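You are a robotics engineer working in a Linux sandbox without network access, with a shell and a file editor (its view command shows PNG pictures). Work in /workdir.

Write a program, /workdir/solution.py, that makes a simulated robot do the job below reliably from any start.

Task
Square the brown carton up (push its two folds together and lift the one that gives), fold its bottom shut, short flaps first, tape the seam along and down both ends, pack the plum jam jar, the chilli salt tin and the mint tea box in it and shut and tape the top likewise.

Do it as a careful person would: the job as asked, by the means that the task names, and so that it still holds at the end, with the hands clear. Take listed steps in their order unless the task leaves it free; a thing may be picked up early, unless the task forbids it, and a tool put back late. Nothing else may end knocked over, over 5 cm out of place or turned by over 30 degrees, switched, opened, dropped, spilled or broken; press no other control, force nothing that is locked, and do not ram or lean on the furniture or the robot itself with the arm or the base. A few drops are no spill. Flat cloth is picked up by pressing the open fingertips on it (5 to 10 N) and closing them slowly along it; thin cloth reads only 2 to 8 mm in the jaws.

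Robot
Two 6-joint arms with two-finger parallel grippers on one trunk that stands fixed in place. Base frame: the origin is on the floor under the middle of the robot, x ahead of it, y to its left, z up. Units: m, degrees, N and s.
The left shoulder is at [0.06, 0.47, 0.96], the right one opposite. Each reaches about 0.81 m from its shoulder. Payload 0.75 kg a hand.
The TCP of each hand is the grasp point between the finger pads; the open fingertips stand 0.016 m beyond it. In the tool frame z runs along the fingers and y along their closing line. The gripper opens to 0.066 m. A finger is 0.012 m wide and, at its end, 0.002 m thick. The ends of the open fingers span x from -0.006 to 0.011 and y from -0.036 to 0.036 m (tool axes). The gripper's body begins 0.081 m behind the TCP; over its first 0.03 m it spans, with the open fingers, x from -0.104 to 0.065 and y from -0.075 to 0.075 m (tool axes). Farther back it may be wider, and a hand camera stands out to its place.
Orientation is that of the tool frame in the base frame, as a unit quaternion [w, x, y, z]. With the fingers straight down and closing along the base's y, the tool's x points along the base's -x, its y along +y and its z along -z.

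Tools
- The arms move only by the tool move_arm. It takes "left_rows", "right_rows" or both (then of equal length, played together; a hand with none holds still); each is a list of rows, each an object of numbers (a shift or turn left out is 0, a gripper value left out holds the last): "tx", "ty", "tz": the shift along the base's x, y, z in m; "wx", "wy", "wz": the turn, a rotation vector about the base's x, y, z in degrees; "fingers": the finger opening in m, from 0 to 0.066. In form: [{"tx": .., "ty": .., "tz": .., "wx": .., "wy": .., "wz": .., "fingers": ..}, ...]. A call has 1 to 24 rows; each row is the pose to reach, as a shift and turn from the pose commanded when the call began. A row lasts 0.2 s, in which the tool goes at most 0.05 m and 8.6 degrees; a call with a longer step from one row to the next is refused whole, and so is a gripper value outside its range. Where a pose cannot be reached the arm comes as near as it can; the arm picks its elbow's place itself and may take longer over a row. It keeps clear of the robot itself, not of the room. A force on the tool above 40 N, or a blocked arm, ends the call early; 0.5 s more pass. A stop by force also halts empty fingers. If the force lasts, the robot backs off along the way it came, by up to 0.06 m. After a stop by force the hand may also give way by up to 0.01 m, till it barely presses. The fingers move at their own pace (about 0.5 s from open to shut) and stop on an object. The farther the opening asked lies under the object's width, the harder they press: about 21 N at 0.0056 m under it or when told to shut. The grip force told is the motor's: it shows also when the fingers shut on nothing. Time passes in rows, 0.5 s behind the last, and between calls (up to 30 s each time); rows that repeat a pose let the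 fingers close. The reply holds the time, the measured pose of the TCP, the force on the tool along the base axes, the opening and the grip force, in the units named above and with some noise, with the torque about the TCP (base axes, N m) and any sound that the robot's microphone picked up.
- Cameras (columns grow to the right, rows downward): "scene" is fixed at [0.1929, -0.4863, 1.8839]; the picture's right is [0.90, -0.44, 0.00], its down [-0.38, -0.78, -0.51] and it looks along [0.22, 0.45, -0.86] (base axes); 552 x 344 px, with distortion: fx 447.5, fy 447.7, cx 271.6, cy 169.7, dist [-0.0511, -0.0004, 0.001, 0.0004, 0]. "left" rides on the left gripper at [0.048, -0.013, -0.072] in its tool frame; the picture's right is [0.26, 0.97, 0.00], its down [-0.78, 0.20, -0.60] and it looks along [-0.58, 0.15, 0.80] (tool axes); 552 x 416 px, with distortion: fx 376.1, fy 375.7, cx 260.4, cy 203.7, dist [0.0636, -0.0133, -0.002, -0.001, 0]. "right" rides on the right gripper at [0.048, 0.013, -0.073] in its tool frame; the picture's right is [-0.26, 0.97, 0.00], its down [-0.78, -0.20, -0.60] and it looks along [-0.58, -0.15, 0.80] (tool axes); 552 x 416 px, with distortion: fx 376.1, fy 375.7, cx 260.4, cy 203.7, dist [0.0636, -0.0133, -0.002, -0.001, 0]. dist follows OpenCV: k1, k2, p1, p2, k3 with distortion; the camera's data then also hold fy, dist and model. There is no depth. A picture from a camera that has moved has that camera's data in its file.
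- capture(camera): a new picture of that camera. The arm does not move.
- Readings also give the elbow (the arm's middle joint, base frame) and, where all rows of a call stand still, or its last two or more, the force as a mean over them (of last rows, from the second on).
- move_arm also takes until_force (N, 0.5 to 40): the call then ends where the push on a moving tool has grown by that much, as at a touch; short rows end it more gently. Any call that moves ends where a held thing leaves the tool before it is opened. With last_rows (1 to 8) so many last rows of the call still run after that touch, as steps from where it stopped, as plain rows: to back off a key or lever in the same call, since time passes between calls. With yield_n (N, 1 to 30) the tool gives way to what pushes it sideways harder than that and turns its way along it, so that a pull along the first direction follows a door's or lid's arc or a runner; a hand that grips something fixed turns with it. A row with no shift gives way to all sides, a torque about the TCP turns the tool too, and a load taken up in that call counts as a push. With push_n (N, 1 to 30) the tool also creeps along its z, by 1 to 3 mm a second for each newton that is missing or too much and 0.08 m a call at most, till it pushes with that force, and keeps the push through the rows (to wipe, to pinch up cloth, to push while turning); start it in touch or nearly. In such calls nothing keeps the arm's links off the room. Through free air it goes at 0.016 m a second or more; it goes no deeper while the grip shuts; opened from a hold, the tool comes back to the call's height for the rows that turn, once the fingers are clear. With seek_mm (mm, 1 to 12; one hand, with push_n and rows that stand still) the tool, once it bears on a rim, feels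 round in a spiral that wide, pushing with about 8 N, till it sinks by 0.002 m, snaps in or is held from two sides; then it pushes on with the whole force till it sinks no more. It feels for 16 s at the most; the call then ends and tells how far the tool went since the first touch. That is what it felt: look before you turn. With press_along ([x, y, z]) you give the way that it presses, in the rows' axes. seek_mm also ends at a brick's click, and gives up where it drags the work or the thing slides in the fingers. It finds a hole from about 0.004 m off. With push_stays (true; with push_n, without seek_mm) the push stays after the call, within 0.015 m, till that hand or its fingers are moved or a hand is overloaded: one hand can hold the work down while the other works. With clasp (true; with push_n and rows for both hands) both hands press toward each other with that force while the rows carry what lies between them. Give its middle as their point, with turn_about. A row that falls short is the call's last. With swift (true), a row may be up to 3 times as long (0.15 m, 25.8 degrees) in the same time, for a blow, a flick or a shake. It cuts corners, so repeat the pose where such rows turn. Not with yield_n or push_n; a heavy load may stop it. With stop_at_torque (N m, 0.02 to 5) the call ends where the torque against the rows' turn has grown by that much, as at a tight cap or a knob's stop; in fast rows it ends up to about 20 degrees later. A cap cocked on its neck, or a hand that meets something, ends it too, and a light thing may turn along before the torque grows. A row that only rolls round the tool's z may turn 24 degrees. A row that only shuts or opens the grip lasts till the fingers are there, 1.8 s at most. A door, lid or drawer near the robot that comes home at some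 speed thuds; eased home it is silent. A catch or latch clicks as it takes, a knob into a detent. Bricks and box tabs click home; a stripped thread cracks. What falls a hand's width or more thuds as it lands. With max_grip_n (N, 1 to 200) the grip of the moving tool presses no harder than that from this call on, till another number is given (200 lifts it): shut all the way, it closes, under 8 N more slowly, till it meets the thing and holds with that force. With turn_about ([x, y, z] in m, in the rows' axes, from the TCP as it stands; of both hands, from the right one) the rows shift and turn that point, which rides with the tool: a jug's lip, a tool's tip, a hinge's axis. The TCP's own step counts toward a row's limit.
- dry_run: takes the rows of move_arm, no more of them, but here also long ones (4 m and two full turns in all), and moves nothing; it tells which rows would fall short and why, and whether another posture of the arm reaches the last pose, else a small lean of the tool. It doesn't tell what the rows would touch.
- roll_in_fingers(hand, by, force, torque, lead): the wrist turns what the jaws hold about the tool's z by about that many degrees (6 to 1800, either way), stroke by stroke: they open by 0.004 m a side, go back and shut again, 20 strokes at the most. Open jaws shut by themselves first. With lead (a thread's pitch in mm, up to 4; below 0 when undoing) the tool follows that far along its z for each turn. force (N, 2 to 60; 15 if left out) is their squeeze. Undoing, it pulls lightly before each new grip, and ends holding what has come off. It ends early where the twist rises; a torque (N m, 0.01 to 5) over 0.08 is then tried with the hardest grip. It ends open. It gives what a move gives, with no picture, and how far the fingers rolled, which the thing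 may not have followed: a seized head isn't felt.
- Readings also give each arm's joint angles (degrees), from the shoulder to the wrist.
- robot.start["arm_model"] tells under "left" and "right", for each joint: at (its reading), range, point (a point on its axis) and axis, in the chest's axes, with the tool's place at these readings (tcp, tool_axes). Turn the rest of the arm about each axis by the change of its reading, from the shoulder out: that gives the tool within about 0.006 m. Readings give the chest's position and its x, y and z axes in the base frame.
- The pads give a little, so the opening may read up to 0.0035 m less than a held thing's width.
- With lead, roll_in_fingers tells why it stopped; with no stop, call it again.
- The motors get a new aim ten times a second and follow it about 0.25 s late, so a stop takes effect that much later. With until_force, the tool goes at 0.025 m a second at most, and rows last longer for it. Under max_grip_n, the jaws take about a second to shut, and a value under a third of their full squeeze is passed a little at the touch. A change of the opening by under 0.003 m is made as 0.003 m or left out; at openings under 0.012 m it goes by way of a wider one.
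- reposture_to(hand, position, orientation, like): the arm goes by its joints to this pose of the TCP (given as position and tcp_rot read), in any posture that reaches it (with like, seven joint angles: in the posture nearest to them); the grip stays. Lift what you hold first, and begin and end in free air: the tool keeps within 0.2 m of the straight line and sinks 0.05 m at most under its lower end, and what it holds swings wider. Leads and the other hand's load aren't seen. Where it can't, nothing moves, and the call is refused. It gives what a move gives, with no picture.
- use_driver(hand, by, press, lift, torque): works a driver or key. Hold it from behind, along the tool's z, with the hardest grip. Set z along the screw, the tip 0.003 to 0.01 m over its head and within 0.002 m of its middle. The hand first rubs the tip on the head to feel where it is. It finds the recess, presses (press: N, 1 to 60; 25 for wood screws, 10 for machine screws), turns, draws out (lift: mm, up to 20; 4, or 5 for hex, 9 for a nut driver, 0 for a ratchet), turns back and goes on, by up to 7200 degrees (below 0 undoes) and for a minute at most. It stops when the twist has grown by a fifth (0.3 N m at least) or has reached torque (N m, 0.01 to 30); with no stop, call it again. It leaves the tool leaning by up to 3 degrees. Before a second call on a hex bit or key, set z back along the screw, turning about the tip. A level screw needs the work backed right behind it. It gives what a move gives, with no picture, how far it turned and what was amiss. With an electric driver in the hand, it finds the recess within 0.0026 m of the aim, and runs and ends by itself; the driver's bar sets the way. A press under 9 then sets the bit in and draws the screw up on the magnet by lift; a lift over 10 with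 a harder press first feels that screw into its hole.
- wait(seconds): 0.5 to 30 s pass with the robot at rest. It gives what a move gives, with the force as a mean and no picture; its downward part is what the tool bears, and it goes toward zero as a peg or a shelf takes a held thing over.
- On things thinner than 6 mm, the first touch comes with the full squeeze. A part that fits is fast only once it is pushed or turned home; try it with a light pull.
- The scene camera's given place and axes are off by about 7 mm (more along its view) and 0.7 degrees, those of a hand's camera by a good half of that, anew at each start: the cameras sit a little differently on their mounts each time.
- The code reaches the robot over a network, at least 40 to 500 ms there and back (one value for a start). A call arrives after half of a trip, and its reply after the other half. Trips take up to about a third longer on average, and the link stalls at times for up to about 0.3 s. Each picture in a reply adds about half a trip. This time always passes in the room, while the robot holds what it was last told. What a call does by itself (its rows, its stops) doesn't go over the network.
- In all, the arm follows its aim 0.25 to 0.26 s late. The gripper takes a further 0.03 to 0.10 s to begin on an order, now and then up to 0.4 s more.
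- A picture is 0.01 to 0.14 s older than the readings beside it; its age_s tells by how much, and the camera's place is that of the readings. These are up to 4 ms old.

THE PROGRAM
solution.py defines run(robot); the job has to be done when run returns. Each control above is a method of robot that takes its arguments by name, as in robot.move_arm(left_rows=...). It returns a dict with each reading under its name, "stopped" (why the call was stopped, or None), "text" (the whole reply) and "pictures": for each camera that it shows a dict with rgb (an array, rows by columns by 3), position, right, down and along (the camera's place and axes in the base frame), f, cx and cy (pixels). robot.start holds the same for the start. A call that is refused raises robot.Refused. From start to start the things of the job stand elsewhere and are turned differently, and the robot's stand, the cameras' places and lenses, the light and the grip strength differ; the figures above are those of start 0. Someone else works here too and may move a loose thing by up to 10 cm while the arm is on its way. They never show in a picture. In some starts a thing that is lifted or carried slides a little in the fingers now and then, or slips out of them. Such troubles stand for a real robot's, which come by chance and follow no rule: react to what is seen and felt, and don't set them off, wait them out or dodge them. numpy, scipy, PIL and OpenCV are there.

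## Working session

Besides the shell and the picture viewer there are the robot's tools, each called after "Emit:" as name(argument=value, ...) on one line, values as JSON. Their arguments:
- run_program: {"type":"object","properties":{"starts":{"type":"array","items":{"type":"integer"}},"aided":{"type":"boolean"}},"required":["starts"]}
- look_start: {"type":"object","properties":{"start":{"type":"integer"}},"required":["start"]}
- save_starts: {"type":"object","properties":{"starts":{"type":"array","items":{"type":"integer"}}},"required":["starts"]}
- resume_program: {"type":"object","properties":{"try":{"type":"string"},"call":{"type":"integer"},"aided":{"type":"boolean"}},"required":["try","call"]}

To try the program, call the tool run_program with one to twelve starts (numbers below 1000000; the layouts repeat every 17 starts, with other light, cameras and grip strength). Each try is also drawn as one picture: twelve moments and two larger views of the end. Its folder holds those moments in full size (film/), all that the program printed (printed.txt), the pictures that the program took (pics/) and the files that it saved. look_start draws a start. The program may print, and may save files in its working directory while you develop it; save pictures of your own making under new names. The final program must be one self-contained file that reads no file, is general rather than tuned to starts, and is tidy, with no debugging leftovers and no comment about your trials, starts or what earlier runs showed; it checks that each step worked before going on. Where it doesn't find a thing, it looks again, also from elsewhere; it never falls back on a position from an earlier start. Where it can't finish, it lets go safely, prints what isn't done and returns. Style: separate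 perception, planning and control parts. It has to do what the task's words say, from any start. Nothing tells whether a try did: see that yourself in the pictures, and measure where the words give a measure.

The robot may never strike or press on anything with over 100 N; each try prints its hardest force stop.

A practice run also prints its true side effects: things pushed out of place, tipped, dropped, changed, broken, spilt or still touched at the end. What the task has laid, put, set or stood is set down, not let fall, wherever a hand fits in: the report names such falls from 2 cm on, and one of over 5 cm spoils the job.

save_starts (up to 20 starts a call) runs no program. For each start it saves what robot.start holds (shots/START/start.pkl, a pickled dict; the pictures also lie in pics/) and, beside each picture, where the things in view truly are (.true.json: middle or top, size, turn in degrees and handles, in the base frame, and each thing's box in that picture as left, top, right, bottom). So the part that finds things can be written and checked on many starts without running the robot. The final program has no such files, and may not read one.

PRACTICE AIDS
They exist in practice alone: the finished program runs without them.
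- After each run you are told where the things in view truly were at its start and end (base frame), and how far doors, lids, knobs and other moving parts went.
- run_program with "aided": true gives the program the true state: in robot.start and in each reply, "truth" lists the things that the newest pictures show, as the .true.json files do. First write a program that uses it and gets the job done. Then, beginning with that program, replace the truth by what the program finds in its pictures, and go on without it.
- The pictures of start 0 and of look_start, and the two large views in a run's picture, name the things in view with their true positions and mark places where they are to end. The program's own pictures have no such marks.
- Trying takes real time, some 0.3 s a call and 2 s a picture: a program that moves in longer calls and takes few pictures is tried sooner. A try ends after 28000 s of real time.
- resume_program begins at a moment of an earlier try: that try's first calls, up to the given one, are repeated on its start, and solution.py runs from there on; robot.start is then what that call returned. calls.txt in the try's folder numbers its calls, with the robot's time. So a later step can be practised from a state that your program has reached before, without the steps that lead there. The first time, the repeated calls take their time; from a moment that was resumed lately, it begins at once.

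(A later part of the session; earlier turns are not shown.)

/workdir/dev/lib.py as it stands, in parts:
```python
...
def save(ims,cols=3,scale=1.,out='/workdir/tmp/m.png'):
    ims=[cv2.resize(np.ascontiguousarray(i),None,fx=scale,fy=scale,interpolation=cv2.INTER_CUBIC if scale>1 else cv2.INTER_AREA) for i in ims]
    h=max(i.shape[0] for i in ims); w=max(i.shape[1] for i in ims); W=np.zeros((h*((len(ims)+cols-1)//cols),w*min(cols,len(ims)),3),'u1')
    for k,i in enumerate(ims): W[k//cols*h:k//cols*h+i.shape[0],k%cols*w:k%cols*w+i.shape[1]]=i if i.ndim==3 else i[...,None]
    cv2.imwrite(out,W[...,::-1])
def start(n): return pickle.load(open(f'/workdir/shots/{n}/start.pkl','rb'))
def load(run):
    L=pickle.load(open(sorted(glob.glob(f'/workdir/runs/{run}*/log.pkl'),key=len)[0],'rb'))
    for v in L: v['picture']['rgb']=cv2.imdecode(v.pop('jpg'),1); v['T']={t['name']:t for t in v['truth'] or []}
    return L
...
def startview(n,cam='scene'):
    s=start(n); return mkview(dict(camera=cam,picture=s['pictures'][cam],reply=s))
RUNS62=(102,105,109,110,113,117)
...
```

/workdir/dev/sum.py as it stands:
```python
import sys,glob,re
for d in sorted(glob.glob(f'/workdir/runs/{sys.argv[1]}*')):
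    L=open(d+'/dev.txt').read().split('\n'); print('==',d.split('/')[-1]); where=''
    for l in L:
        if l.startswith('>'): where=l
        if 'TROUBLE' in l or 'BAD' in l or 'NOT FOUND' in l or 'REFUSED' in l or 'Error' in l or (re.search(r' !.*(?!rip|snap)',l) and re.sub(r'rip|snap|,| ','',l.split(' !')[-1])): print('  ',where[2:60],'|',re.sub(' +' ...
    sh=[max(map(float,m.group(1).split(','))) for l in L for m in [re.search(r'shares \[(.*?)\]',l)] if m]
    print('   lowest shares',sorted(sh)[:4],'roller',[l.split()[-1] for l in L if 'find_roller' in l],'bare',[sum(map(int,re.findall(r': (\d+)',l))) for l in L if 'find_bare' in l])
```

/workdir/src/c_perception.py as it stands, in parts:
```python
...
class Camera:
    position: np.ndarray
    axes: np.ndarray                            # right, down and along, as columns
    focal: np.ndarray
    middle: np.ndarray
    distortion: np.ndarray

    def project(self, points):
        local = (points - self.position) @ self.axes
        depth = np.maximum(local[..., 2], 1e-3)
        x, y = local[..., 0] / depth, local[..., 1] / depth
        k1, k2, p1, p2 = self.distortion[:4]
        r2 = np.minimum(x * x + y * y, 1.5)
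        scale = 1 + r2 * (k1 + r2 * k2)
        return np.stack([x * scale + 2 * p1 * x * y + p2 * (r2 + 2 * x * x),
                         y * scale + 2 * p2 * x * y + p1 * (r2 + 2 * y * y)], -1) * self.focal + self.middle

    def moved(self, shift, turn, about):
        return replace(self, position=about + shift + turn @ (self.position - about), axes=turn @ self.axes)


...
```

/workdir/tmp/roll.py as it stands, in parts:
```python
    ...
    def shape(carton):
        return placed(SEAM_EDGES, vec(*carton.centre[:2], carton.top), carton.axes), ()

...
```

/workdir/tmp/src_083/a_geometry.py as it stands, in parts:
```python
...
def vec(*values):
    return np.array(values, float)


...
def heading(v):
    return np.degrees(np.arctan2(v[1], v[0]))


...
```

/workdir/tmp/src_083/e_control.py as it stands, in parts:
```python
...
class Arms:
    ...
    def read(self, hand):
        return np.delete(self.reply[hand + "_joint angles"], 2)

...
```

```bash
cd /workdir; python dev/sum.py 084 | cut -c1-250 | grep -v "TROUBLE survey\|TROUBLE close tape\|pics.*NOT FOUND.*xx" | head -70
```

```text
== 084_start170
   0 t=0 survey pic 0 |  = tape gun pics 19.. shares [0.0, 0.0, 0.0, 0.45, 0.45, 0.41, 0.34, 0.34, 0.18, 0.06, 0.06, 0.06, 0.03, 0.03, 0.05] NOT FOUND
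   60 t=120 survey pic 28 |  = tape gun pics 47.. shares [0.0, 0.0, 0.0, 0.46, 0.46, 0.41, 0.24, 0.24, 0.18, 0.07, 0.07, 0.07, 0.02, 0.02, 0.0] NOT FOUND
   120 t=239 survey pic 56 |  = tape gun pics 75.. shares [0.0, 0.0, 0.0, 0.38, 0.38, 0.38, 0.33, 0.33, 0.16, 0.08, 0.08, 0.08, 0.02, 0.02, 0.03] NOT FOUND
   180 t=356 survey pic 84 |  = tape gun pics 103.. shares [0.0, 0.0, 0.0, 0.45, 0.45, 0.4, 0.35, 0.35, 0.15, 0.11, 0.11, 0.09, 0.0, 0.0, 0.04] NOT FOUND
   lowest shares [0.38, 0.45, 0.45, 0.46] roller [] bare []
== 084_start174
   459 t=764 close_top/close/put_gun pic 130 |  461 put_gun travel n4 L lack[0 0 0] F[0 0 0] w0 !stopped in row 4 (left hand): the held thing left the tool; the commanded pose is now the measured one
   459 t=764 close_top/close/put_gun pic 130 | TROUBLE put_gun a move was cut short: stopped in row 4 (left hand): the held thing left the tool; the commanded pose is now the measured one
   466 t=780 let_go/recover_gun pic 130 | TROUBLE recover_gun a thing does not stay where it is
   499 t=887 let_go/recover_gun pic 147 | TROUBLE recover_gun a thing does not stay where it is
   532 t=985 let_go/recover_gun pic 164 | TROUBLE recover_gun a thing does not stay where it is
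   lowest shares [0.6, 0.6, 0.61, 0.61] roller ['0.76', '0.81', '0.73', '0.92'] bare [0]
== 084_start175
   lowest shares [0.63, 0.64, 0.73, 0.73] roller ['0.99', '0.92', '0.91', '0.91', '0.91', '0.91'] bare [2, 2, 0, 0]
== 084_start178
   lowest shares [0.65, 0.67, 0.68, 0.7] roller ['0.78', '0.92', '0.74', '0.93'] bare [0, 0]
== 084_start180
   497 t=795 close_top/close/put_gun/release_handle pic 132 |  = tape gun pics 132.. shares [0.32, 0.3, 0.37, 0.25, 0.36, 0.37, 0.29, 0.32, 0.32, 0.31, 0.35, 0.29, 0.36, 0.28, 0.33] NOT FOUND
   497 t=795 close_top/close/put_gun/release_handle pic 132 | TROUBLE put_gun the tape gun is not to be seen
   521 t=844 close_top/close/see_shut pic 142 |  = carton pics 142.. shares [0.03, 0.01, 0.21, 0.09, 0.23, -0.0, 0.07, 0.23, 0.08, 0.23, 0.0, 0.03, 0.22, 0.21, 0.24, 0.01, 0.02, 0.33, 0.12, 0.33, 0.04, 0.01, 0.18, 0.08, 0.21] NOT FOUND
   521 t=844 close_top/close/see_shut pic 142 | TROUBLE see_shut the carton is not to be seen
   540 t=880 close_top/close/see_shut pic 153 |  = carton pics 153.. shares [0.03, 0.05, 0.23, 0.08, 0.23, 0.05, 0.04, 0.26, 0.14, 0.25, 0.01, 0.02, 0.21, 0.22, 0.21, 0.04, 0.01, 0.32, 0.09, 0.32, 0.04, 0.09, 0.15, 0.05, 0.16] NOT FOUND
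   540 t=880 close_top/close/see_shut pic 153 | TROUBLE see_shut the carton is not to be seen
   559 t=915 close_top/close/see_shut pic 164 |  = carton pics 164.. shares [-0.0, 0.05, 0.23, 0.12, 0.23, 0.02, 0.05, 0.2, 0.17, 0.2, 0.0, 0.03, 0.2, 0.23, 0.26, 0.04, 0.01, 0.33, 0.12, 0.33, 0.04, 0.02, 0.19, 0.09, 0.22] NOT FOUND
   559 t=915 close_top/close/see_shut pic 164 | TROUBLE see_shut the carton is not to be seen
   lowest shares [0.32, 0.33, 0.33, 0.37] roller ['0.83', '0.91', '0.73', '0.86'] bare [0]
== 084_start181
   259 t=494 spread_flaps/centre_carton pic 83 | TROUBLE spread_flaps the top flaps do not stay spread
   305 t=590 pack/pick pic 99 |  = plum jam jar pics 99.. shares [0.56, 0.56, 0.59] cpu 0.6 found [634 -299 806] -1.5 true [646 -296 806] -9.0 BAD
   lowest shares [0.59, 0.59, 0.62, 0.63] roller ['0.80', '0.92', '0.75', '0.94'] bare [0, 0]
== 084_start182
   0 t=0 survey pic 0 |  = mint tea box pics 18.. shares [0.75] cpu 0.3 found [436 -268 810] 3.6 true [440 -268 810] 12.0 BAD
   lowest shares [0.61, 0.63, 0.64, 0.64] roller ['0.90', '0.92', '0.86', '0.90', '0.87', '0.90'] bare [0, 1, 1, 0]
== 084_start183
   lowest shares [0.65, 0.7, 0.71, 0.71] roller ['0.93', '0.94', '0.88', '0.92'] bare [0, 0]
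== 084_start184
   lowest shares [] roller [] bare []
== 084_start186
   304 t=578 pack/pick pic 96 |  311 pick shift n6 R lack[0 0 0] F[-1 -1 -1] w30 !stopped in row 6 (right hand): the held thing left the tool; the commanded pose is now the measured one
   304 t=578 pack/pick pic 96 | TROUBLE pick a move was cut short: stopped in row 6 (right hand): the held thing left the tool; the commanded pose is now the measured one
   lowest shares [0.58, 0.65, 0.66, 0.66] roller ['0.92', '0.90', '0.87', '0.73'] bare [0, 0]
```

```bash
cd /workdir; cat > tmp/t7.py <<'EOF'
exec(open('/workdir/dev/lib.py').read())
ims=[]
L=load('084_start170'); print([(i,L[i]['camera']) for i in range(15,30)])
ims+=[L[i]['picture']['rgb'] if L[i]['camera']=='scene' else L[i]['picture']['rgb'][::-1,::-1] for i in (19,21,23)]
L=load('084_start184')
ims+=[L[i]['picture']['rgb'] if L[i]['camera']=='scene' else L[i]['picture']['rgb'][::-1,::-1] for i in (0,3,10)]
save(ims,3,.85)
EOF
python tmp/t7.py
```

```text
[(15, 'scene'), (16, 'scene'), (17, 'scene'), (18, 'scene'), (19, 'scene'), (20, 'scene'), (21, 'left'), (22, 'scene'), (23, 'left'), (24, 'scene'), (25, 'left'), (26, 'scene'), (27, 'left'), (28, 'scene'), (29, 'left')]
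```

View /workdir/tmp/m.png

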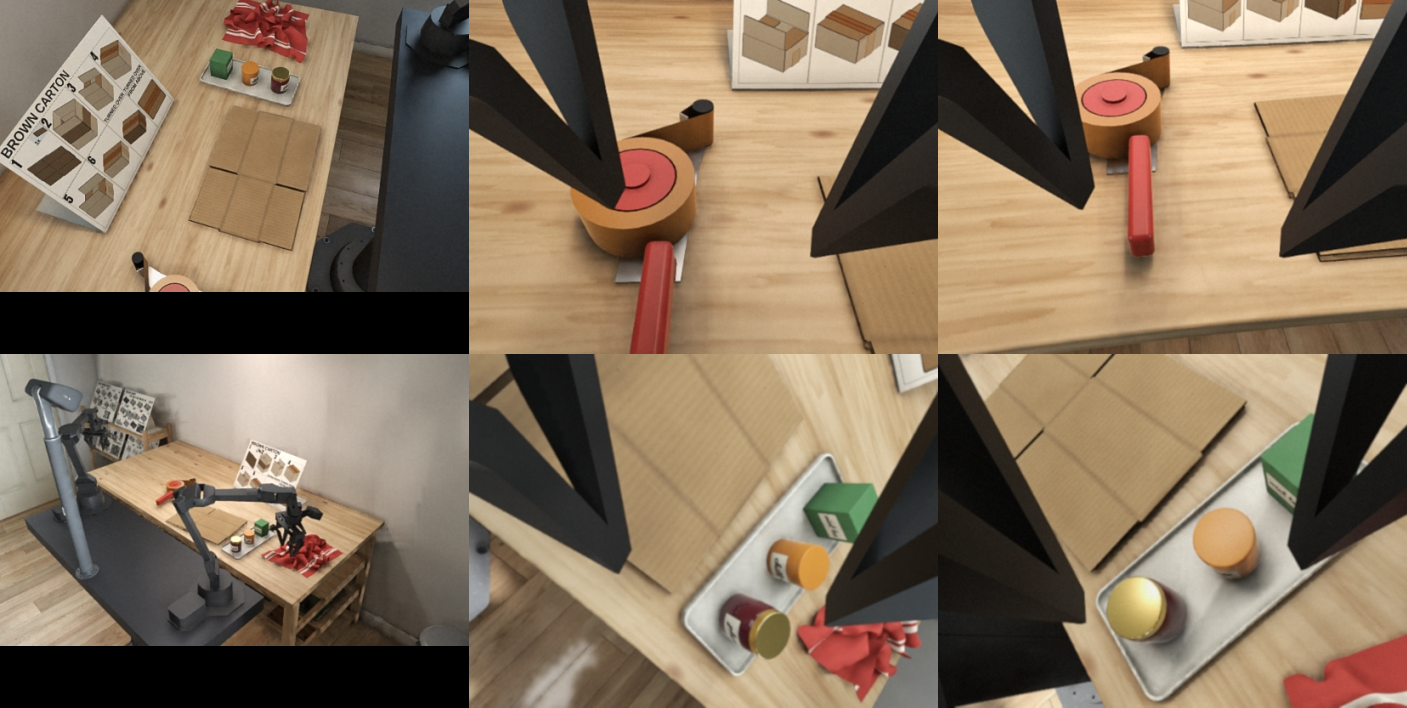

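Emit:
save_starts(starts=[200,201,202,203,204,205,206,207,208,209,210,211,212,213,214,215,216,217,218,219])

```text
shots/200: start.pkl, pics/000_scene.true.json, pics/000_right.true.json, pics/000_left.true.json
shots/201: start.pkl, pics/000_scene.true.json, pics/000_right.true.json, pics/000_left.true.json
shots/202: start.pkl, pics/000_scene.true.json, pics/000_right.true.json, pics/000_left.true.json
shots/203: start.pkl, pics/000_scene.true.json, pics/000_right.true.json, pics/000_left.true.json
shots/204: start.pkl, pics/000_scene.true.json, pics/000_right.true.json, pics/000_left.true.json
shots/205: start.pkl, pics/000_scene.true.json, pics/000_right.true.json, pics/000_left.true.json
shots/206: start.pkl, pics/000_scene.true.json, pics/000_right.true.json, pics/000_left.true.json
shots/207: start.pkl, pics/000_scene.true.json, pics/000_right.true.json, pics/000_left.true.json
shots/208: start.pkl, pics/000_scene.true.json, pics/000_right.true.json, pics/000_left.true.json
shots/209: start.pkl, pics/000_scene.true.json, pics/000_right.true.json, pics/000_left.true.json
shots/210: start.pkl, pics/000_scene.true.json, pics/000_right.true.json, pics/000_left.true.json
shots/211: start.pkl, pics/000_scene.true.json, pics/000_right.true.json, pics/000_left.true.json
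shots/212: start.pkl, pics/000_scene.true.json, pics/000_right.true.json, pics/000_left.true.json
shots/213: start.pkl, pics/000_scene.true.json, pics/000_right.true.json, pics/000_left.true.json
shots/214: start.pkl, pics/000_scene.true.json, pics/000_right.true.json, pics/000_left.true.json
shots/215: start.pkl, pics/000_scene.true.json, pics/000_right.true.json, pics/000_left.true.json
shots/216: start.pkl, pics/000_scene.true.json, pics/000_right.true.json, pics/000_left.true.json
shots/217: start.pkl, pics/000_scene.true.json, pics/000_right.true.json, pics/000_left.true.json
shots/218: start.pkl, pics/000_scene.true.json, pics/000_right.true.json, pics/000_left.true.json
shots/219: start.pkl, pics/000_scene.true.json, pics/000_right.true.json, pics/000_left.true.json
```

Emit:
save_starts(starts=[220,221,222,223,224,225,226,227,228,229,230,231,232,233,234,235,236,237,238,239])

```text
shots/220: start.pkl, pics/000_scene.true.json, pics/000_right.true.json, pics/000_left.true.json
shots/221: start.pkl, pics/000_scene.true.json, pics/000_right.true.json, pics/000_left.true.json
shots/222: start.pkl, pics/000_scene.true.json, pics/000_right.true.json, pics/000_left.true.json
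shots/223: start.pkl, pics/000_scene.true.json, pics/000_right.true.json, pics/000_left.true.json
shots/224: start.pkl, pics/000_scene.true.json, pics/000_right.true.json, pics/000_left.true.json
shots/225: start.pkl, pics/000_scene.true.json, pics/000_right.true.json, pics/000_left.true.json
shots/226: start.pkl, pics/000_scene.true.json, pics/000_right.true.json, pics/000_left.true.json
shots/227: start.pkl, pics/000_scene.true.json, pics/000_right.true.json, pics/000_left.true.json
shots/228: start.pkl, pics/000_scene.true.json, pics/000_right.true.json, pics/000_left.true.json
shots/229: start.pkl, pics/000_scene.true.json, pics/000_right.true.json, pics/000_left.true.json
shots/230: start.pkl, pics/000_scene.true.json, pics/000_right.true.json, pics/000_left.true.json
shots/231: start.pkl, pics/000_scene.true.json, pics/000_right.true.json, pics/000_left.true.json
shots/232: start.pkl, pics/000_scene.true.json, pics/000_right.true.json, pics/000_left.true.json
shots/233: start.pkl, pics/000_scene.true.json, pics/000_right.true.json, pics/000_left.true.json
shots/234: start.pkl, pics/000_scene.true.json, pics/000_right.true.json, pics/000_left.true.json
shots/235: start.pkl, pics/000_scene.true.json, pics/000_right.true.json, pics/000_left.true.json
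shots/236: start.pkl, pics/000_scene.true.json, pics/000_right.true.json, pics/000_left.true.json
shots/237: start.pkl, pics/000_scene.true.json, pics/000_right.true.json, pics/000_left.true.json
shots/238: start.pkl, pics/000_scene.true.json, pics/000_right.true.json, pics/000_left.true.json
shots/239: start.pkl, pics/000_scene.true.json, pics/000_right.true.json, pics/000_left.true.json
```

Emit:
save_starts(starts=[240,241,242,243,244,245,246,247,248,249,250,251,252,253,254,255,256,257,170,184])

```text
shots/240: start.pkl, pics/000_scene.true.json, pics/000_right.true.json, pics/000_left.true.json
shots/241: start.pkl, pics/000_scene.true.json, pics/000_right.true.json, pics/000_left.true.json
shots/242: start.pkl, pics/000_scene.true.json, pics/000_right.true.json, pics/000_left.true.json
shots/243: start.pkl, pics/000_scene.true.json, pics/000_right.true.json, pics/000_left.true.json
shots/244: start.pkl, pics/000_scene.true.json, pics/000_right.true.json, pics/000_left.true.json
shots/245: start.pkl, pics/000_scene.true.json, pics/000_right.true.json, pics/000_left.true.json
shots/246: start.pkl, pics/000_scene.true.json, pics/000_right.true.json, pics/000_left.true.json
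shots/247: start.pkl, pics/000_scene.true.json, pics/000_right.true.json, pics/000_left.true.json
shots/248: start.pkl, pics/000_scene.true.json, pics/000_right.true.json, pics/000_left.true.json
shots/249: start.pkl, pics/000_scene.true.json, pics/000_right.true.json, pics/000_left.true.json
shots/250: start.pkl, pics/000_scene.true.json, pics/000_right.true.json, pics/000_left.true.json
shots/251: start.pkl, pics/000_scene.true.json, pics/000_right.true.json, pics/000_left.true.json
shots/252: start.pkl, pics/000_scene.true.json, pics/000_right.true.json, pics/000_left.true.json
shots/253: start.pkl, pics/000_scene.true.json, pics/000_right.true.json, pics/000_left.true.json
shots/254: start.pkl, pics/000_scene.true.json, pics/000_right.true.json, pics/000_left.true.json
shots/255: start.pkl, pics/000_scene.true.json, pics/000_right.true.json, pics/000_left.true.json
shots/256: start.pkl, pics/000_scene.true.json, pics/000_right.true.json, pics/000_left.true.json
shots/257: start.pkl, pics/000_scene.true.json, pics/000_right.true.json, pics/000_left.true.json
shots/170: start.pkl, pics/000_scene.true.json, pics/000_right.true.json, pics/000_left.true.json
shots/184: start.pkl, pics/000_scene.true.json, pics/000_right.true.json, pics/000_left.true.json
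```

```bash
cd /workdir; cat > tmp/t11.py <<'EOF'
exec(open('/workdir/dev/lib.py').read())
rows=[]
for d in glob.glob('shots/*'):
    n=int(d.split('/')[-1]); s=start(n); p=s['pictures']['scene']; c=vec(.4,.05,.75)-p['position']; D=np.linalg.norm(c)
    rows.append((round(p['f']/D),n,n%17,np.round(p['position'],2).tolist(),round(float(np.degrees(np.arcsin(-c[2]/D)))),round(heading(-c)),round(p['f']),p['rgb'].shape[:2]))
rows.sort()
print(len(rows)); print('; '.join(f'{r[1]}:{r[0]}px/m el{r[4]} az{r[5]}' for r in rows))
ims=[]
for r in rows[:20]:
    im=start(r[1])['pictures']['scene']['rgb'].copy(); cv2.putText(im,str(r[1]),(5,30),0,1,(255,255,0),2); ims.append(im)
save(ims,4,.68)
EOF
python tmp/t11.py
```

```text
77
184:228px/m el34 az-128; 11:274px/m el81 az87; 255:284px/m el70 az-133; 239:292px/m el67 az-123; 201:299px/m el87 az-98; 218:304px/m el86 az-122; 235:310px/m el85 az-94; 213:318px/m el69 az-132; 220:318px/m el78 az124; 210:320px/m el67 az-142; 206:323px/m el78 az126; 9:324px/m el80 az-136; 202:324px/m el69 az-148; 5:326px/m el69 az-143; 212:332px/m el73 az-131; 222:332px/m el76 az-118; 12:338px/m el70 az-112; 205:342px/m el84 az-113; 251:343px/m el71 az-146; 4:344px/m el73 az-136; 224:345px/m el73 az161; 245:345px/m el60 az150; 225:349px/m el80 az-116; 16:351px/m el80 az-108; 0:352px/m el63 az-111; 240:354px/m el78 az-140; 3:356px/m el70 az177; 207:356px/m el74 az-154; 257:357px/m el78 az-150; 2:359px/m el72 az-144; 233:361px/m el84 az-123; 214:363px/m el70 az-118; 241:365px/m el68 az-150; 231:367px/m el79 az-110; 232:370px/m el67 az-125; 249:370px/m el79 az-120; 252:370px/m el79 az-103; 14:371px/m el67 az-109; 226:372px/m el76 az-142; 227:372px/m el70 az170; 228:372px/m el71 az-116; 10:375px/m el75 az-107; 211:375px/m el73 az-143; 7:377px/m el71 az-155; 223:378px/m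 el80 az-150; 209:379px/m el71 az-138; 248:380px/m el70 az-153; 6:382px/m el70 az-176; 244:384px/m el71 az-118; 237:392px/m el70 az-112; 8:401px/m el76 az-127; 13:401px/m el78 az-119; 229:403px/m el74 az-120; 246:405px/m el75 az-118; 204:406px/m el76 az-115; 247:407px/m el81 az122; 15:408px/m el66 az-121; 242:409px/m el73 az-111; 208:412px/m el78 az-111; 219:412px/m el66 az147; 243:413px/m el73 az-138; 253:413px/m el69 az-126; 256:418px/m el72 az-98; 254:420px/m el75 az74; 217:426px/m el69 az-102; 230:427px/m el69 az-143; 200:428px/m el71 az-102; 234:429px/m el78 az-117; 1:431px/m el80 az-115; 216:434px/m el73 az-109; 236:434px/m el72 az-150; 203:436px/m el76 az90; 238:437px/m el74 az-134; 221:445px/m el77 az100; 250:447px/m el76 az-126; 215:448px/m el47 az81; 170:464px/m el60 az93
```

View /workdir/tmp/m.png

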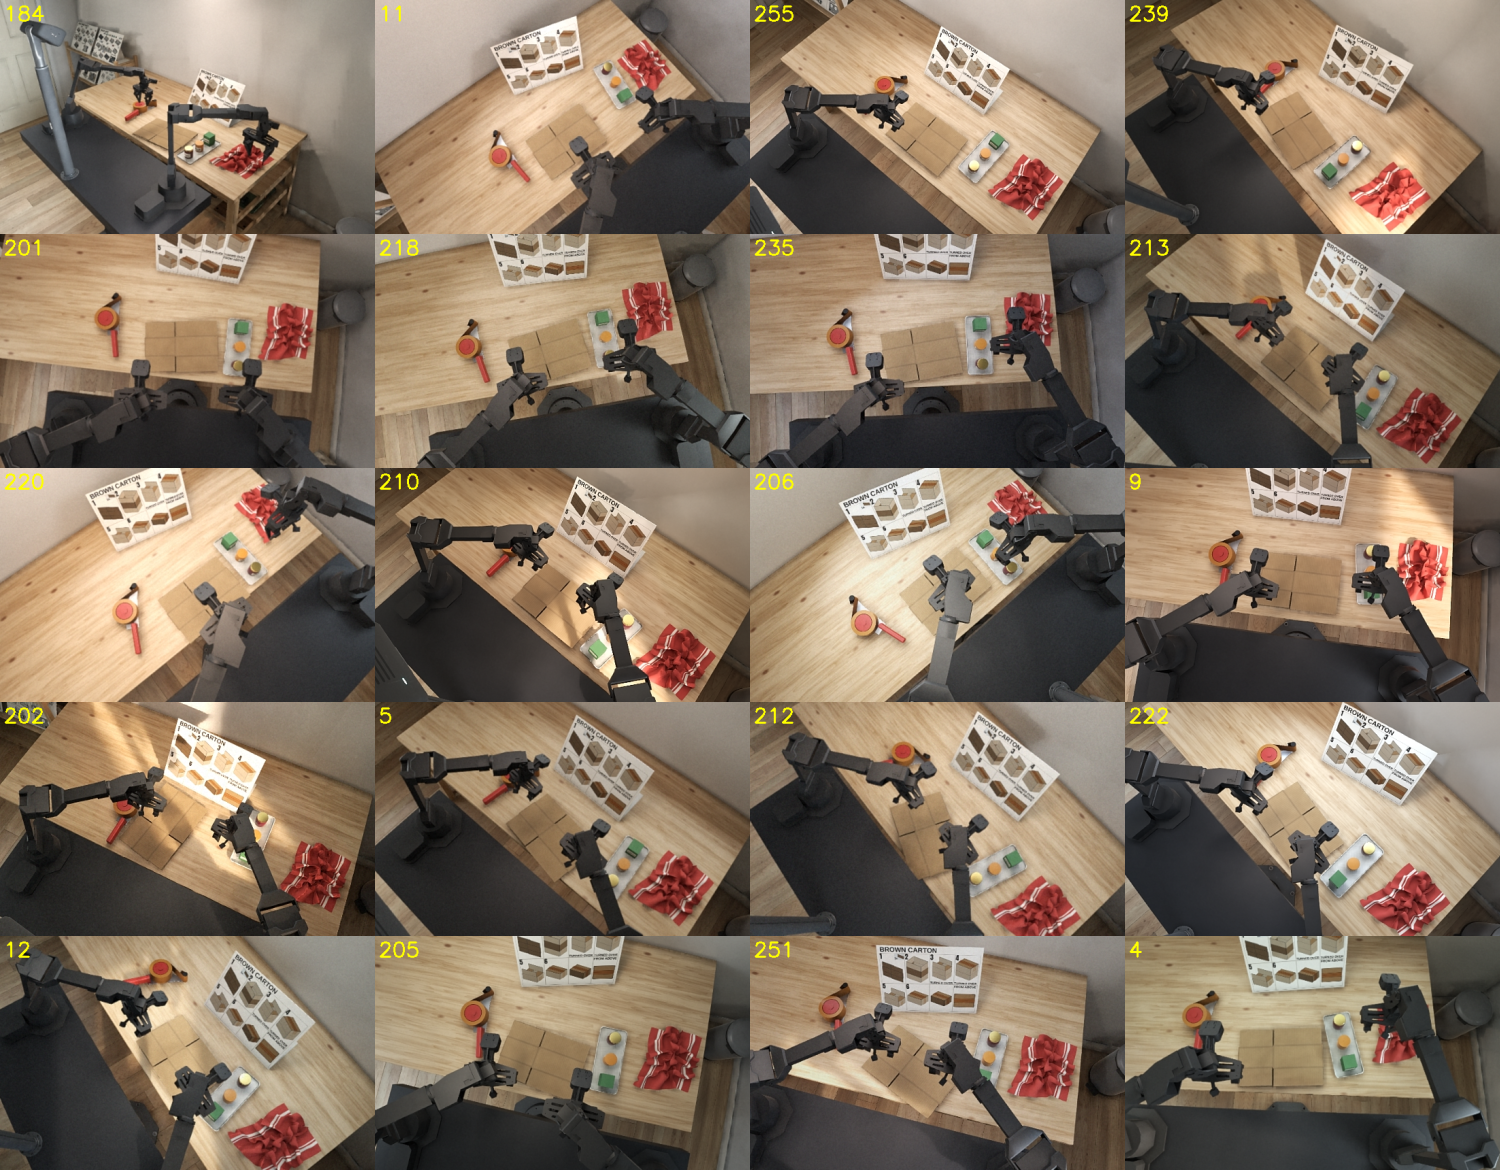

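```bash
cd /workdir && ls && wc -l src/*.py && grep -n "^def \|^class \|    def " src/*.py | cut -c1-150
```

```text
dev
pics
runs
shots
solution.py
src
start0
tmp
   175 src/a_geometry.py
   167 src/b_models.py
   334 src/c_perception.py
   249 src/c_perception2.py
   162 src/d_planning.py
   316 src/d_planning2.py
   180 src/e_control.py
   751 src/f_job.py
  2334 total
src/a_geometry.py:35:class Trouble(Exception):
src/a_geometry.py:39:class OutOfReach(Trouble):
src/a_geometry.py:43:def vec(*values):
src/a_geometry.py:47:def unit(v):
src/a_geometry.py:51:def sind(angle):
src/a_geometry.py:55:def cosd(angle):
src/a_geometry.py:59:def wrap(angle, period=360.0):
src/a_geometry.py:63:def heading(v):
src/a_geometry.py:67:def rx(angle):
src/a_geometry.py:72:def ry(angle):
src/a_geometry.py:77:def rz(angle):
src/a_geometry.py:82:def from_rotvec(turn):
src/a_geometry.py:86:def to_rotvec(R):
src/a_geometry.py:90:def frame(z, x):
src/a_geometry.py:97:def at_tip(point, R, opening=0.0, finger=0):
src/a_geometry.py:102:def shifted(pose, shift):
src/a_geometry.py:106:def between(a, b, share):
src/a_geometry.py:111:def box_distance(points, box):
src/a_geometry.py:117:def box_outline(low, high, spacing):
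src/a_geometry.py:124:def shoulder(hand):
src/a_geometry.py:128:def chain(hand, q):
src/a_geometry.py:142:def forward(hand, q, opening=0.0):
src/a_geometry.py:146:def jacobian(hand, q):
src/a_geometry.py:151:def postures(hand, pose):
src/a_geometry.py:169:def nearest_posture(hand, pose, q):
src/a_geometry.py:174:def joint_margin(q):
src/b_models.py:28:def finger_points():
src/b_models.py:55:def arm_parts(hand, q, opening, carried=()):
src/b_models.py:66:class Thing:
src/b_models.py:72:    def axes(self):
src/b_models.py:75:    def point(self, *local):
src/b_models.py:80:class Flat(Thing):
src/b_models.py:84:    def boxes(self):
src/b_models.py:89:class Gun(Thing):
src/b_models.py:94:    def axes(self):
src/b_models.py:97:    def boxes(self):
src/b_models.py:108:class Standing(Thing):
src/b_models.py:112:    def boxes(self):
src/b_models.py:122:class Carton(Thing):
src/b_models.py:132:    def top(self):
src/b_models.py:136:    def on_top(self, across, along, height=0.0):
src/b_models.py:139:    def panels(self):
src/b_models.py:147:        def add(middle, along, up, half_width, half_height):
src/b_models.py:161:    def flap_point(self, wall, angle, radius, off=0.0, along=0.0):
src/c_perception.py:19:class Camera:
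src/c_perception.py:26:    def project(self, points):
src/c_perception.py:36:    def moved(self, shift, turn, about):
src/c_perception.py:40:def sample(image, pixels):
src/c_perception.py:48:def blur(image, sigma):
src/c_perception.py:52:class View:
src/c_perception.py:55:    def __init__(self, name, picture, joints, errors, hiding):
src/c_perception.py:71:    def corrected(self, errors):
src/c_perception.py:80:    def scale(self, point):
src/c_perception.py:84:    def sees(self, points, boxes=()):
src/c_perception.py:95:    def tints(self, points):
src/c_perception.py:102:    def maps_at(self, point, slack, contrast):
src/c_perception.py:109:    def edge_maps(self, slack, contrast):
src/c_perception.py:124:def line_edges(segments, contrast):
src/c_perception.py:134:def circle_segments(centre, radius, kind, count=16):
src/c_perception.py:139:def placed(edges, origin, axes):
src/c_perception.py:143:def picked(edges, index):
src/c_perception.py:147:def flat_edges():
src/c_perception.py:149:    def at(x, y):
src/c_perception.py:166:def image_normals(camera, edges):
src/c_perception.py:174:def match_edges(view, edges, boxes, reach):
src/c_perception.py:198:def fit_edges(views, model, spread, reaches, camera=lambda view, values: view.camera):
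src/c_perception.py:206:    def misses(values):
src/c_perception.py:233:def edge_scores(view, maps, edges, shifts):
src/c_perception.py:244:def table_grid(low, high, step):
src/c_perception.py:248:def nudged(thing, values):
src/c_perception.py:253:def support(views, edges, boxes, centre):
src/c_perception.py:264:def search(views, shape, thing, shifts, turns, step, keep, weights=1):
src/c_perception.py:285:def flat_shape(flat):
src/c_perception.py:289:def fit_pose(views, shape, thing, reaches=(8, 6, 4, 3)):
src/c_perception.py:295:def find_flat(views):
src/c_perception.py:306:def register(view, flat):
src/c_perception.py:320:def calibrate(scene, hand_views, flat):
src/c_perception.py:325:    def errors(values):
src/c_perception2.py:3:def gun_edges():
src/c_perception2.py:19:def in_sight(gun, points):
src/c_perception2.py:24:def gun_shape(gun):
src/c_perception2.py:29:def top_shape(thing):
src/c_perception2.py:37:def panel_edges(faces, ticks):
src/c_perception2.py:39:    def spread(count):
src/c_perception2.py:50:def panel_shape(box, edges):
src/c_perception2.py:54:def carton_edges(boxes):
src/c_perception2.py:63:def carton_shape(carton):
src/c_perception2.py:68:def shifts_within(radius, step):
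src/c_perception2.py:73:def best_fit(fits):
src/c_perception2.py:77:def search_near(views, shape, thing, radius, turn, keep):
src/c_perception2.py:83:def track(find, views, guesses):
src/c_perception2.py:85:    def likeliest(fits):
src/c_perception2.py:95:def likeness(views, tint, spots, places):
src/c_perception2.py:107:def find_gun(views, gun, radius, turn):
src/c_perception2.py:109:    def redness(gun, shifts):
src/c_perception2.py:121:def find_standing(views, thing, radius):
src/c_perception2.py:123:    def alike(places):
src/c_perception2.py:134:def bent(carton, values):
src/c_perception2.py:142:def scan_flaps(views, carton):
src/c_perception2.py:144:    def score(option):
src/c_perception2.py:154:def fit_carton(views, carton):
src/c_perception2.py:156:    def fitted(guess, play, reaches):
src/c_perception2.py:165:def find_carton(views, carton, radius):
src/c_perception2.py:182:def find_roller(view, roller, axes):
src/c_perception2.py:196:def find_seam(view, carton):
src/c_perception2.py:198:    def lines(turn, across):
src/c_perception2.py:216:def find_bare(views, carton):
src/c_perception2.py:224:    def unlike(view, points):
src/c_perception2.py:229:    def bare(spot):
src/c_perception2.py:236:class Eyes:
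src/c_perception2.py:239:    def __init__(self, robot, arms):
src/c_perception2.py:243:    def view(self, name, hiding=SIDE):
src/c_perception2.py:248:    def views(self, hands):
src/d_planning.py:22:def leaflet_zone(gun=None):
src/d_planning.py:28:def reachable(hand, pose):
src/d_planning.py:39:def sample_motion(start, steps, speed, turn):
src/d_planning.py:57:def joint_line(hand, start, end):
src/d_planning.py:65:def clearance(parts, boxes, other=None):
src/d_planning.py:72:def body_points(hand, body):
src/d_planning.py:76:def find_route(hand, body, end, boxes, other):
src/d_planning.py:79:    def room(*q):
src/d_planning.py:82:    def ways_out(q):
src/d_planning.py:110:def plan_travel(bodies, ends, boxes):
src/d_planning.py:112:    def apart(row):
src/d_planning.py:134:def looking(hand, target, R, distance):
src/d_planning.py:140:def calibration_postures(hand, flat, count=7):
src/d_planning2.py:3:def both(value_of):
src/d_planning2.py:7:def raised(step, height):
src/d_planning2.py:11:def overlooking(hand, target):
src/d_planning2.py:18:def opened(flat, angle):
src/d_planning2.py:24:def drag_stroke(flat, place):
src/d_planning2.py:32:def dragging(stroke):
src/d_planning2.py:39:def squaring_place(flat, gun, things):
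src/d_planning2.py:50:def pinning(flat, short, height):
src/d_planning2.py:55:def hooking(flat, angle):
src/d_planning2.py:63:def hook_push(flat, angle):
src/d_planning2.py:70:def pinching(carton, tipped, opening, back=0.0):
src/d_planning2.py:72:    def pose(hand):
src/d_planning2.py:79:def pinching_from_above(carton, opening):
src/d_planning2.py:84:def moved_to(carton, place, share, height):
src/d_planning2.py:90:def standing_up(carton):
src/d_planning2.py:100:def spinning(carton):
src/d_planning2.py:107:def holding_ends(carton, gap):
src/d_planning2.py:113:def strayed(carton):
src/d_planning2.py:119:def clasping(middle, yaw, turned, slope, gap):
src/d_planning2.py:129:def turning_over(carton):
src/d_planning2.py:144:def overfolding(carton, angle, off=0.002):
src/d_planning2.py:151:def spreading(carton, walls, angle):
src/d_planning2.py:160:def tucking(carton, angle, off=0.002, radius=0.052, along=0.012):
src/d_planning2.py:166:def straddling(carton, depth):
src/d_planning2.py:171:def folding_long(carton, hand, angle, radius=0.06, off=0.005):
src/d_planning2.py:179:def propping(carton, angle, off=0.005):
src/d_planning2.py:185:def rest_angle(carton, hand):
src/d_planning2.py:189:def before_long(carton, hand):
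src/d_planning2.py:193:def flap_push(carton, hand, angle):
src/d_planning2.py:198:def barring(carton, along=-0.012, height=0.0, across=-0.023):
src/d_planning2.py:209:def gun_hover(grasp):
src/d_planning2.py:213:def gun_grasp(gun):
src/d_planning2.py:225:def handy(gun, others):
src/d_planning2.py:233:def gun_load(hold, weight=4.0):
src/d_planning2.py:237:def relaying(gun, others):
src/d_planning2.py:239:    def way(turn):
src/d_planning2.py:245:    def room(poses):
src/d_planning2.py:258:def rolling(hold, carton, along, height, lean, across=0.0):
src/d_planning2.py:264:def inspecting(hand, carton):
src/d_planning2.py:279:def share_slots(things):
src/d_planning2.py:285:def thing_grasp(thing, tilt, others):
src/d_planning2.py:287:    def pose(yaw):
src/d_planning2.py:290:    def merit(yaw):
src/d_planning2.py:298:def setting(grasp, place):
src/d_planning2.py:304:def drawn_back(pose, height):
src/d_planning2.py:309:def thing_load(thing, grasp):
src/d_planning2.py:315:def in_slot(carton, item, slot):
src/e_control.py:11:def sag(hand, q):
src/e_control.py:21:class Arm:
src/e_control.py:34:    def command(self):
src/e_control.py:42:class Arms:
src/e_control.py:45:    def __init__(self, robot):
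src/e_control.py:51:    def read(self, hand):
src/e_control.py:54:    def joints(self, hand):
src/e_control.py:57:    def width(self, hand):
src/e_control.py:60:    def force(self, hand):
src/e_control.py:63:    def pose(self, hand):
src/e_control.py:66:    def goal(self, hand):
src/e_control.py:69:    def lack(self, hand):
src/e_control.py:73:    def parts(self, hand):
src/e_control.py:77:    def set_errors(self, hand, offsets, base):
src/e_control.py:81:    def carry(self, hand, load):
src/e_control.py:84:    def note(self, reply):
src/e_control.py:88:    def wait(self, seconds):
src/e_control.py:91:    def play(self, rows, push=None, **options):
src/e_control.py:112:    def send(self, orders, options):
src/e_control.py:129:    def follow(self, steps, speed=0.035, turn=7, push=None, **options):
src/e_control.py:135:    def move(self, hand, *poses, push=None, **options):
src/e_control.py:138:    def shift(self, shifts, **options):
src/e_control.py:141:    def grip(self, hands, opening, **options):
src/e_control.py:144:    def settle(self, *hands):
src/e_control.py:158:    def reposture(self, hand, q):
src/e_control.py:169:    def posture(self, hand, pose, flipped=False):
src/e_control.py:172:    def travel(self, targets, boxes):
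src/f_job.py:11:def require(condition, otherwise):
src/f_job.py:16:class Bench:
src/f_job.py:19:    def __init__(self, robot):
src/f_job.py:28:    def carton(self):
src/f_job.py:31:    def expect(self, carton):
src/f_job.py:34:    def obstacles(self, but=None):
src/f_job.py:40:    def travel(self, targets, but=None):
src/f_job.py:43:    def step_aside(self, *hands):
src/f_job.py:46:    def locate(self, name, find, guesses, hands, spare):
src/f_job.py:61:    def see_carton(self, hands=(LEFT, RIGHT), spare=()):
src/f_job.py:65:    def see_gun(self, hands=(LEFT,), spare=(LEFT,)):
src/f_job.py:66:        def find(views, gun, radius):
src/f_job.py:73:    def see_thing(self, item, hands=(RIGHT,)):
src/f_job.py:76:    def approach(self, hover, look):
src/f_job.py:86:    def approach_carton(self, hover):
src/f_job.py:89:        def look():
src/f_job.py:95:    def survey(self):
src/f_job.py:126:class Job(Bench):
src/f_job.py:129:    def __init__(self, robot):
src/f_job.py:136:    def grip_handle(self, grasp):
src/f_job.py:146:    def release_handle(self, place):
src/f_job.py:151:    def take_gun(self):
src/f_job.py:162:    def set_hold(self, hold):
src/f_job.py:166:    def put_gun(self, place):
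src/f_job.py:184:    def recover_gun(self):
src/f_job.py:186:        def overlook():
src/f_job.py:197:    def relay_gun(self):
src/f_job.py:213:    def lay_out(self):
src/f_job.py:236:    def feel_table(self, flat):
src/f_job.py:248:    def pin(self, flat):
src/f_job.py:261:    def square_up(self):
src/f_job.py:286:    def stand_up(self):
src/f_job.py:303:    def bring_to_work(self):
src/f_job.py:317:    def centre_carton(self):
src/f_job.py:339:    def fold_short_bottom(self):
src/f_job.py:353:    def shut_bottom(self):
src/f_job.py:359:        def hover(carton):
src/f_job.py:375:    def shut_top(self):
src/f_job.py:395:    def tuck_short_top(self):
src/f_job.py:398:        def hover(carton):
src/f_job.py:414:    def fold_outer(self, carton):
src/f_job.py:428:    def press_bar(self, carton):
src/f_job.py:435:    def roll(self, stations, ahead=0.0, down=0.0, across=0.0, speed=0.006, turn=4):
src/f_job.py:441:    def roller(self, hand=None):
src/f_job.py:446:    def correct_roller(self, error):
src/f_job.py:451:    def see_roller(self):
src/f_job.py:461:    def aim_roller(self):
src/f_job.py:473:    def lay(self, part, start, stations, ahead, down):
src/f_job.py:486:    def tape_near_end(self):
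src/f_job.py:499:    def tape_seam(self):
src/f_job.py:511:    def tape_far_end(self):
src/f_job.py:519:        def height(wanted, lean):
src/f_job.py:531:    def see_shut(self, spare=()):
src/f_job.py:537:    def lacking_tape(self):
src/f_job.py:544:    def close(self, shut, gun_place):
src/f_job.py:567:    def close_bottom(self):
src/f_job.py:570:    def close_top(self):
src/f_job.py:575:    def turn_over(self):
src/f_job.py:601:    def spread_flaps(self):
src/f_job.py:619:    def pick(self, item):
src/f_job.py:622:        def grasp():
src/f_job.py:637:    def set_down(self, place):
src/f_job.py:649:    def pack(self, item):
src/f_job.py:650:        def slot():
src/f_job.py:653:        def packed():
src/f_job.py:670:    def return_gun(self):
src/f_job.py:676:    def finish(self):
src/f_job.py:679:    def steps(self):
src/f_job.py:691:    def note_losses(self):
src/f_job.py:700:    def let_go(self):
src/f_job.py:728:    def succeeds(self, name, action):
src/f_job.py:736:    def attempt(self, name, step):
src/f_job.py:746:def run(robot):
```

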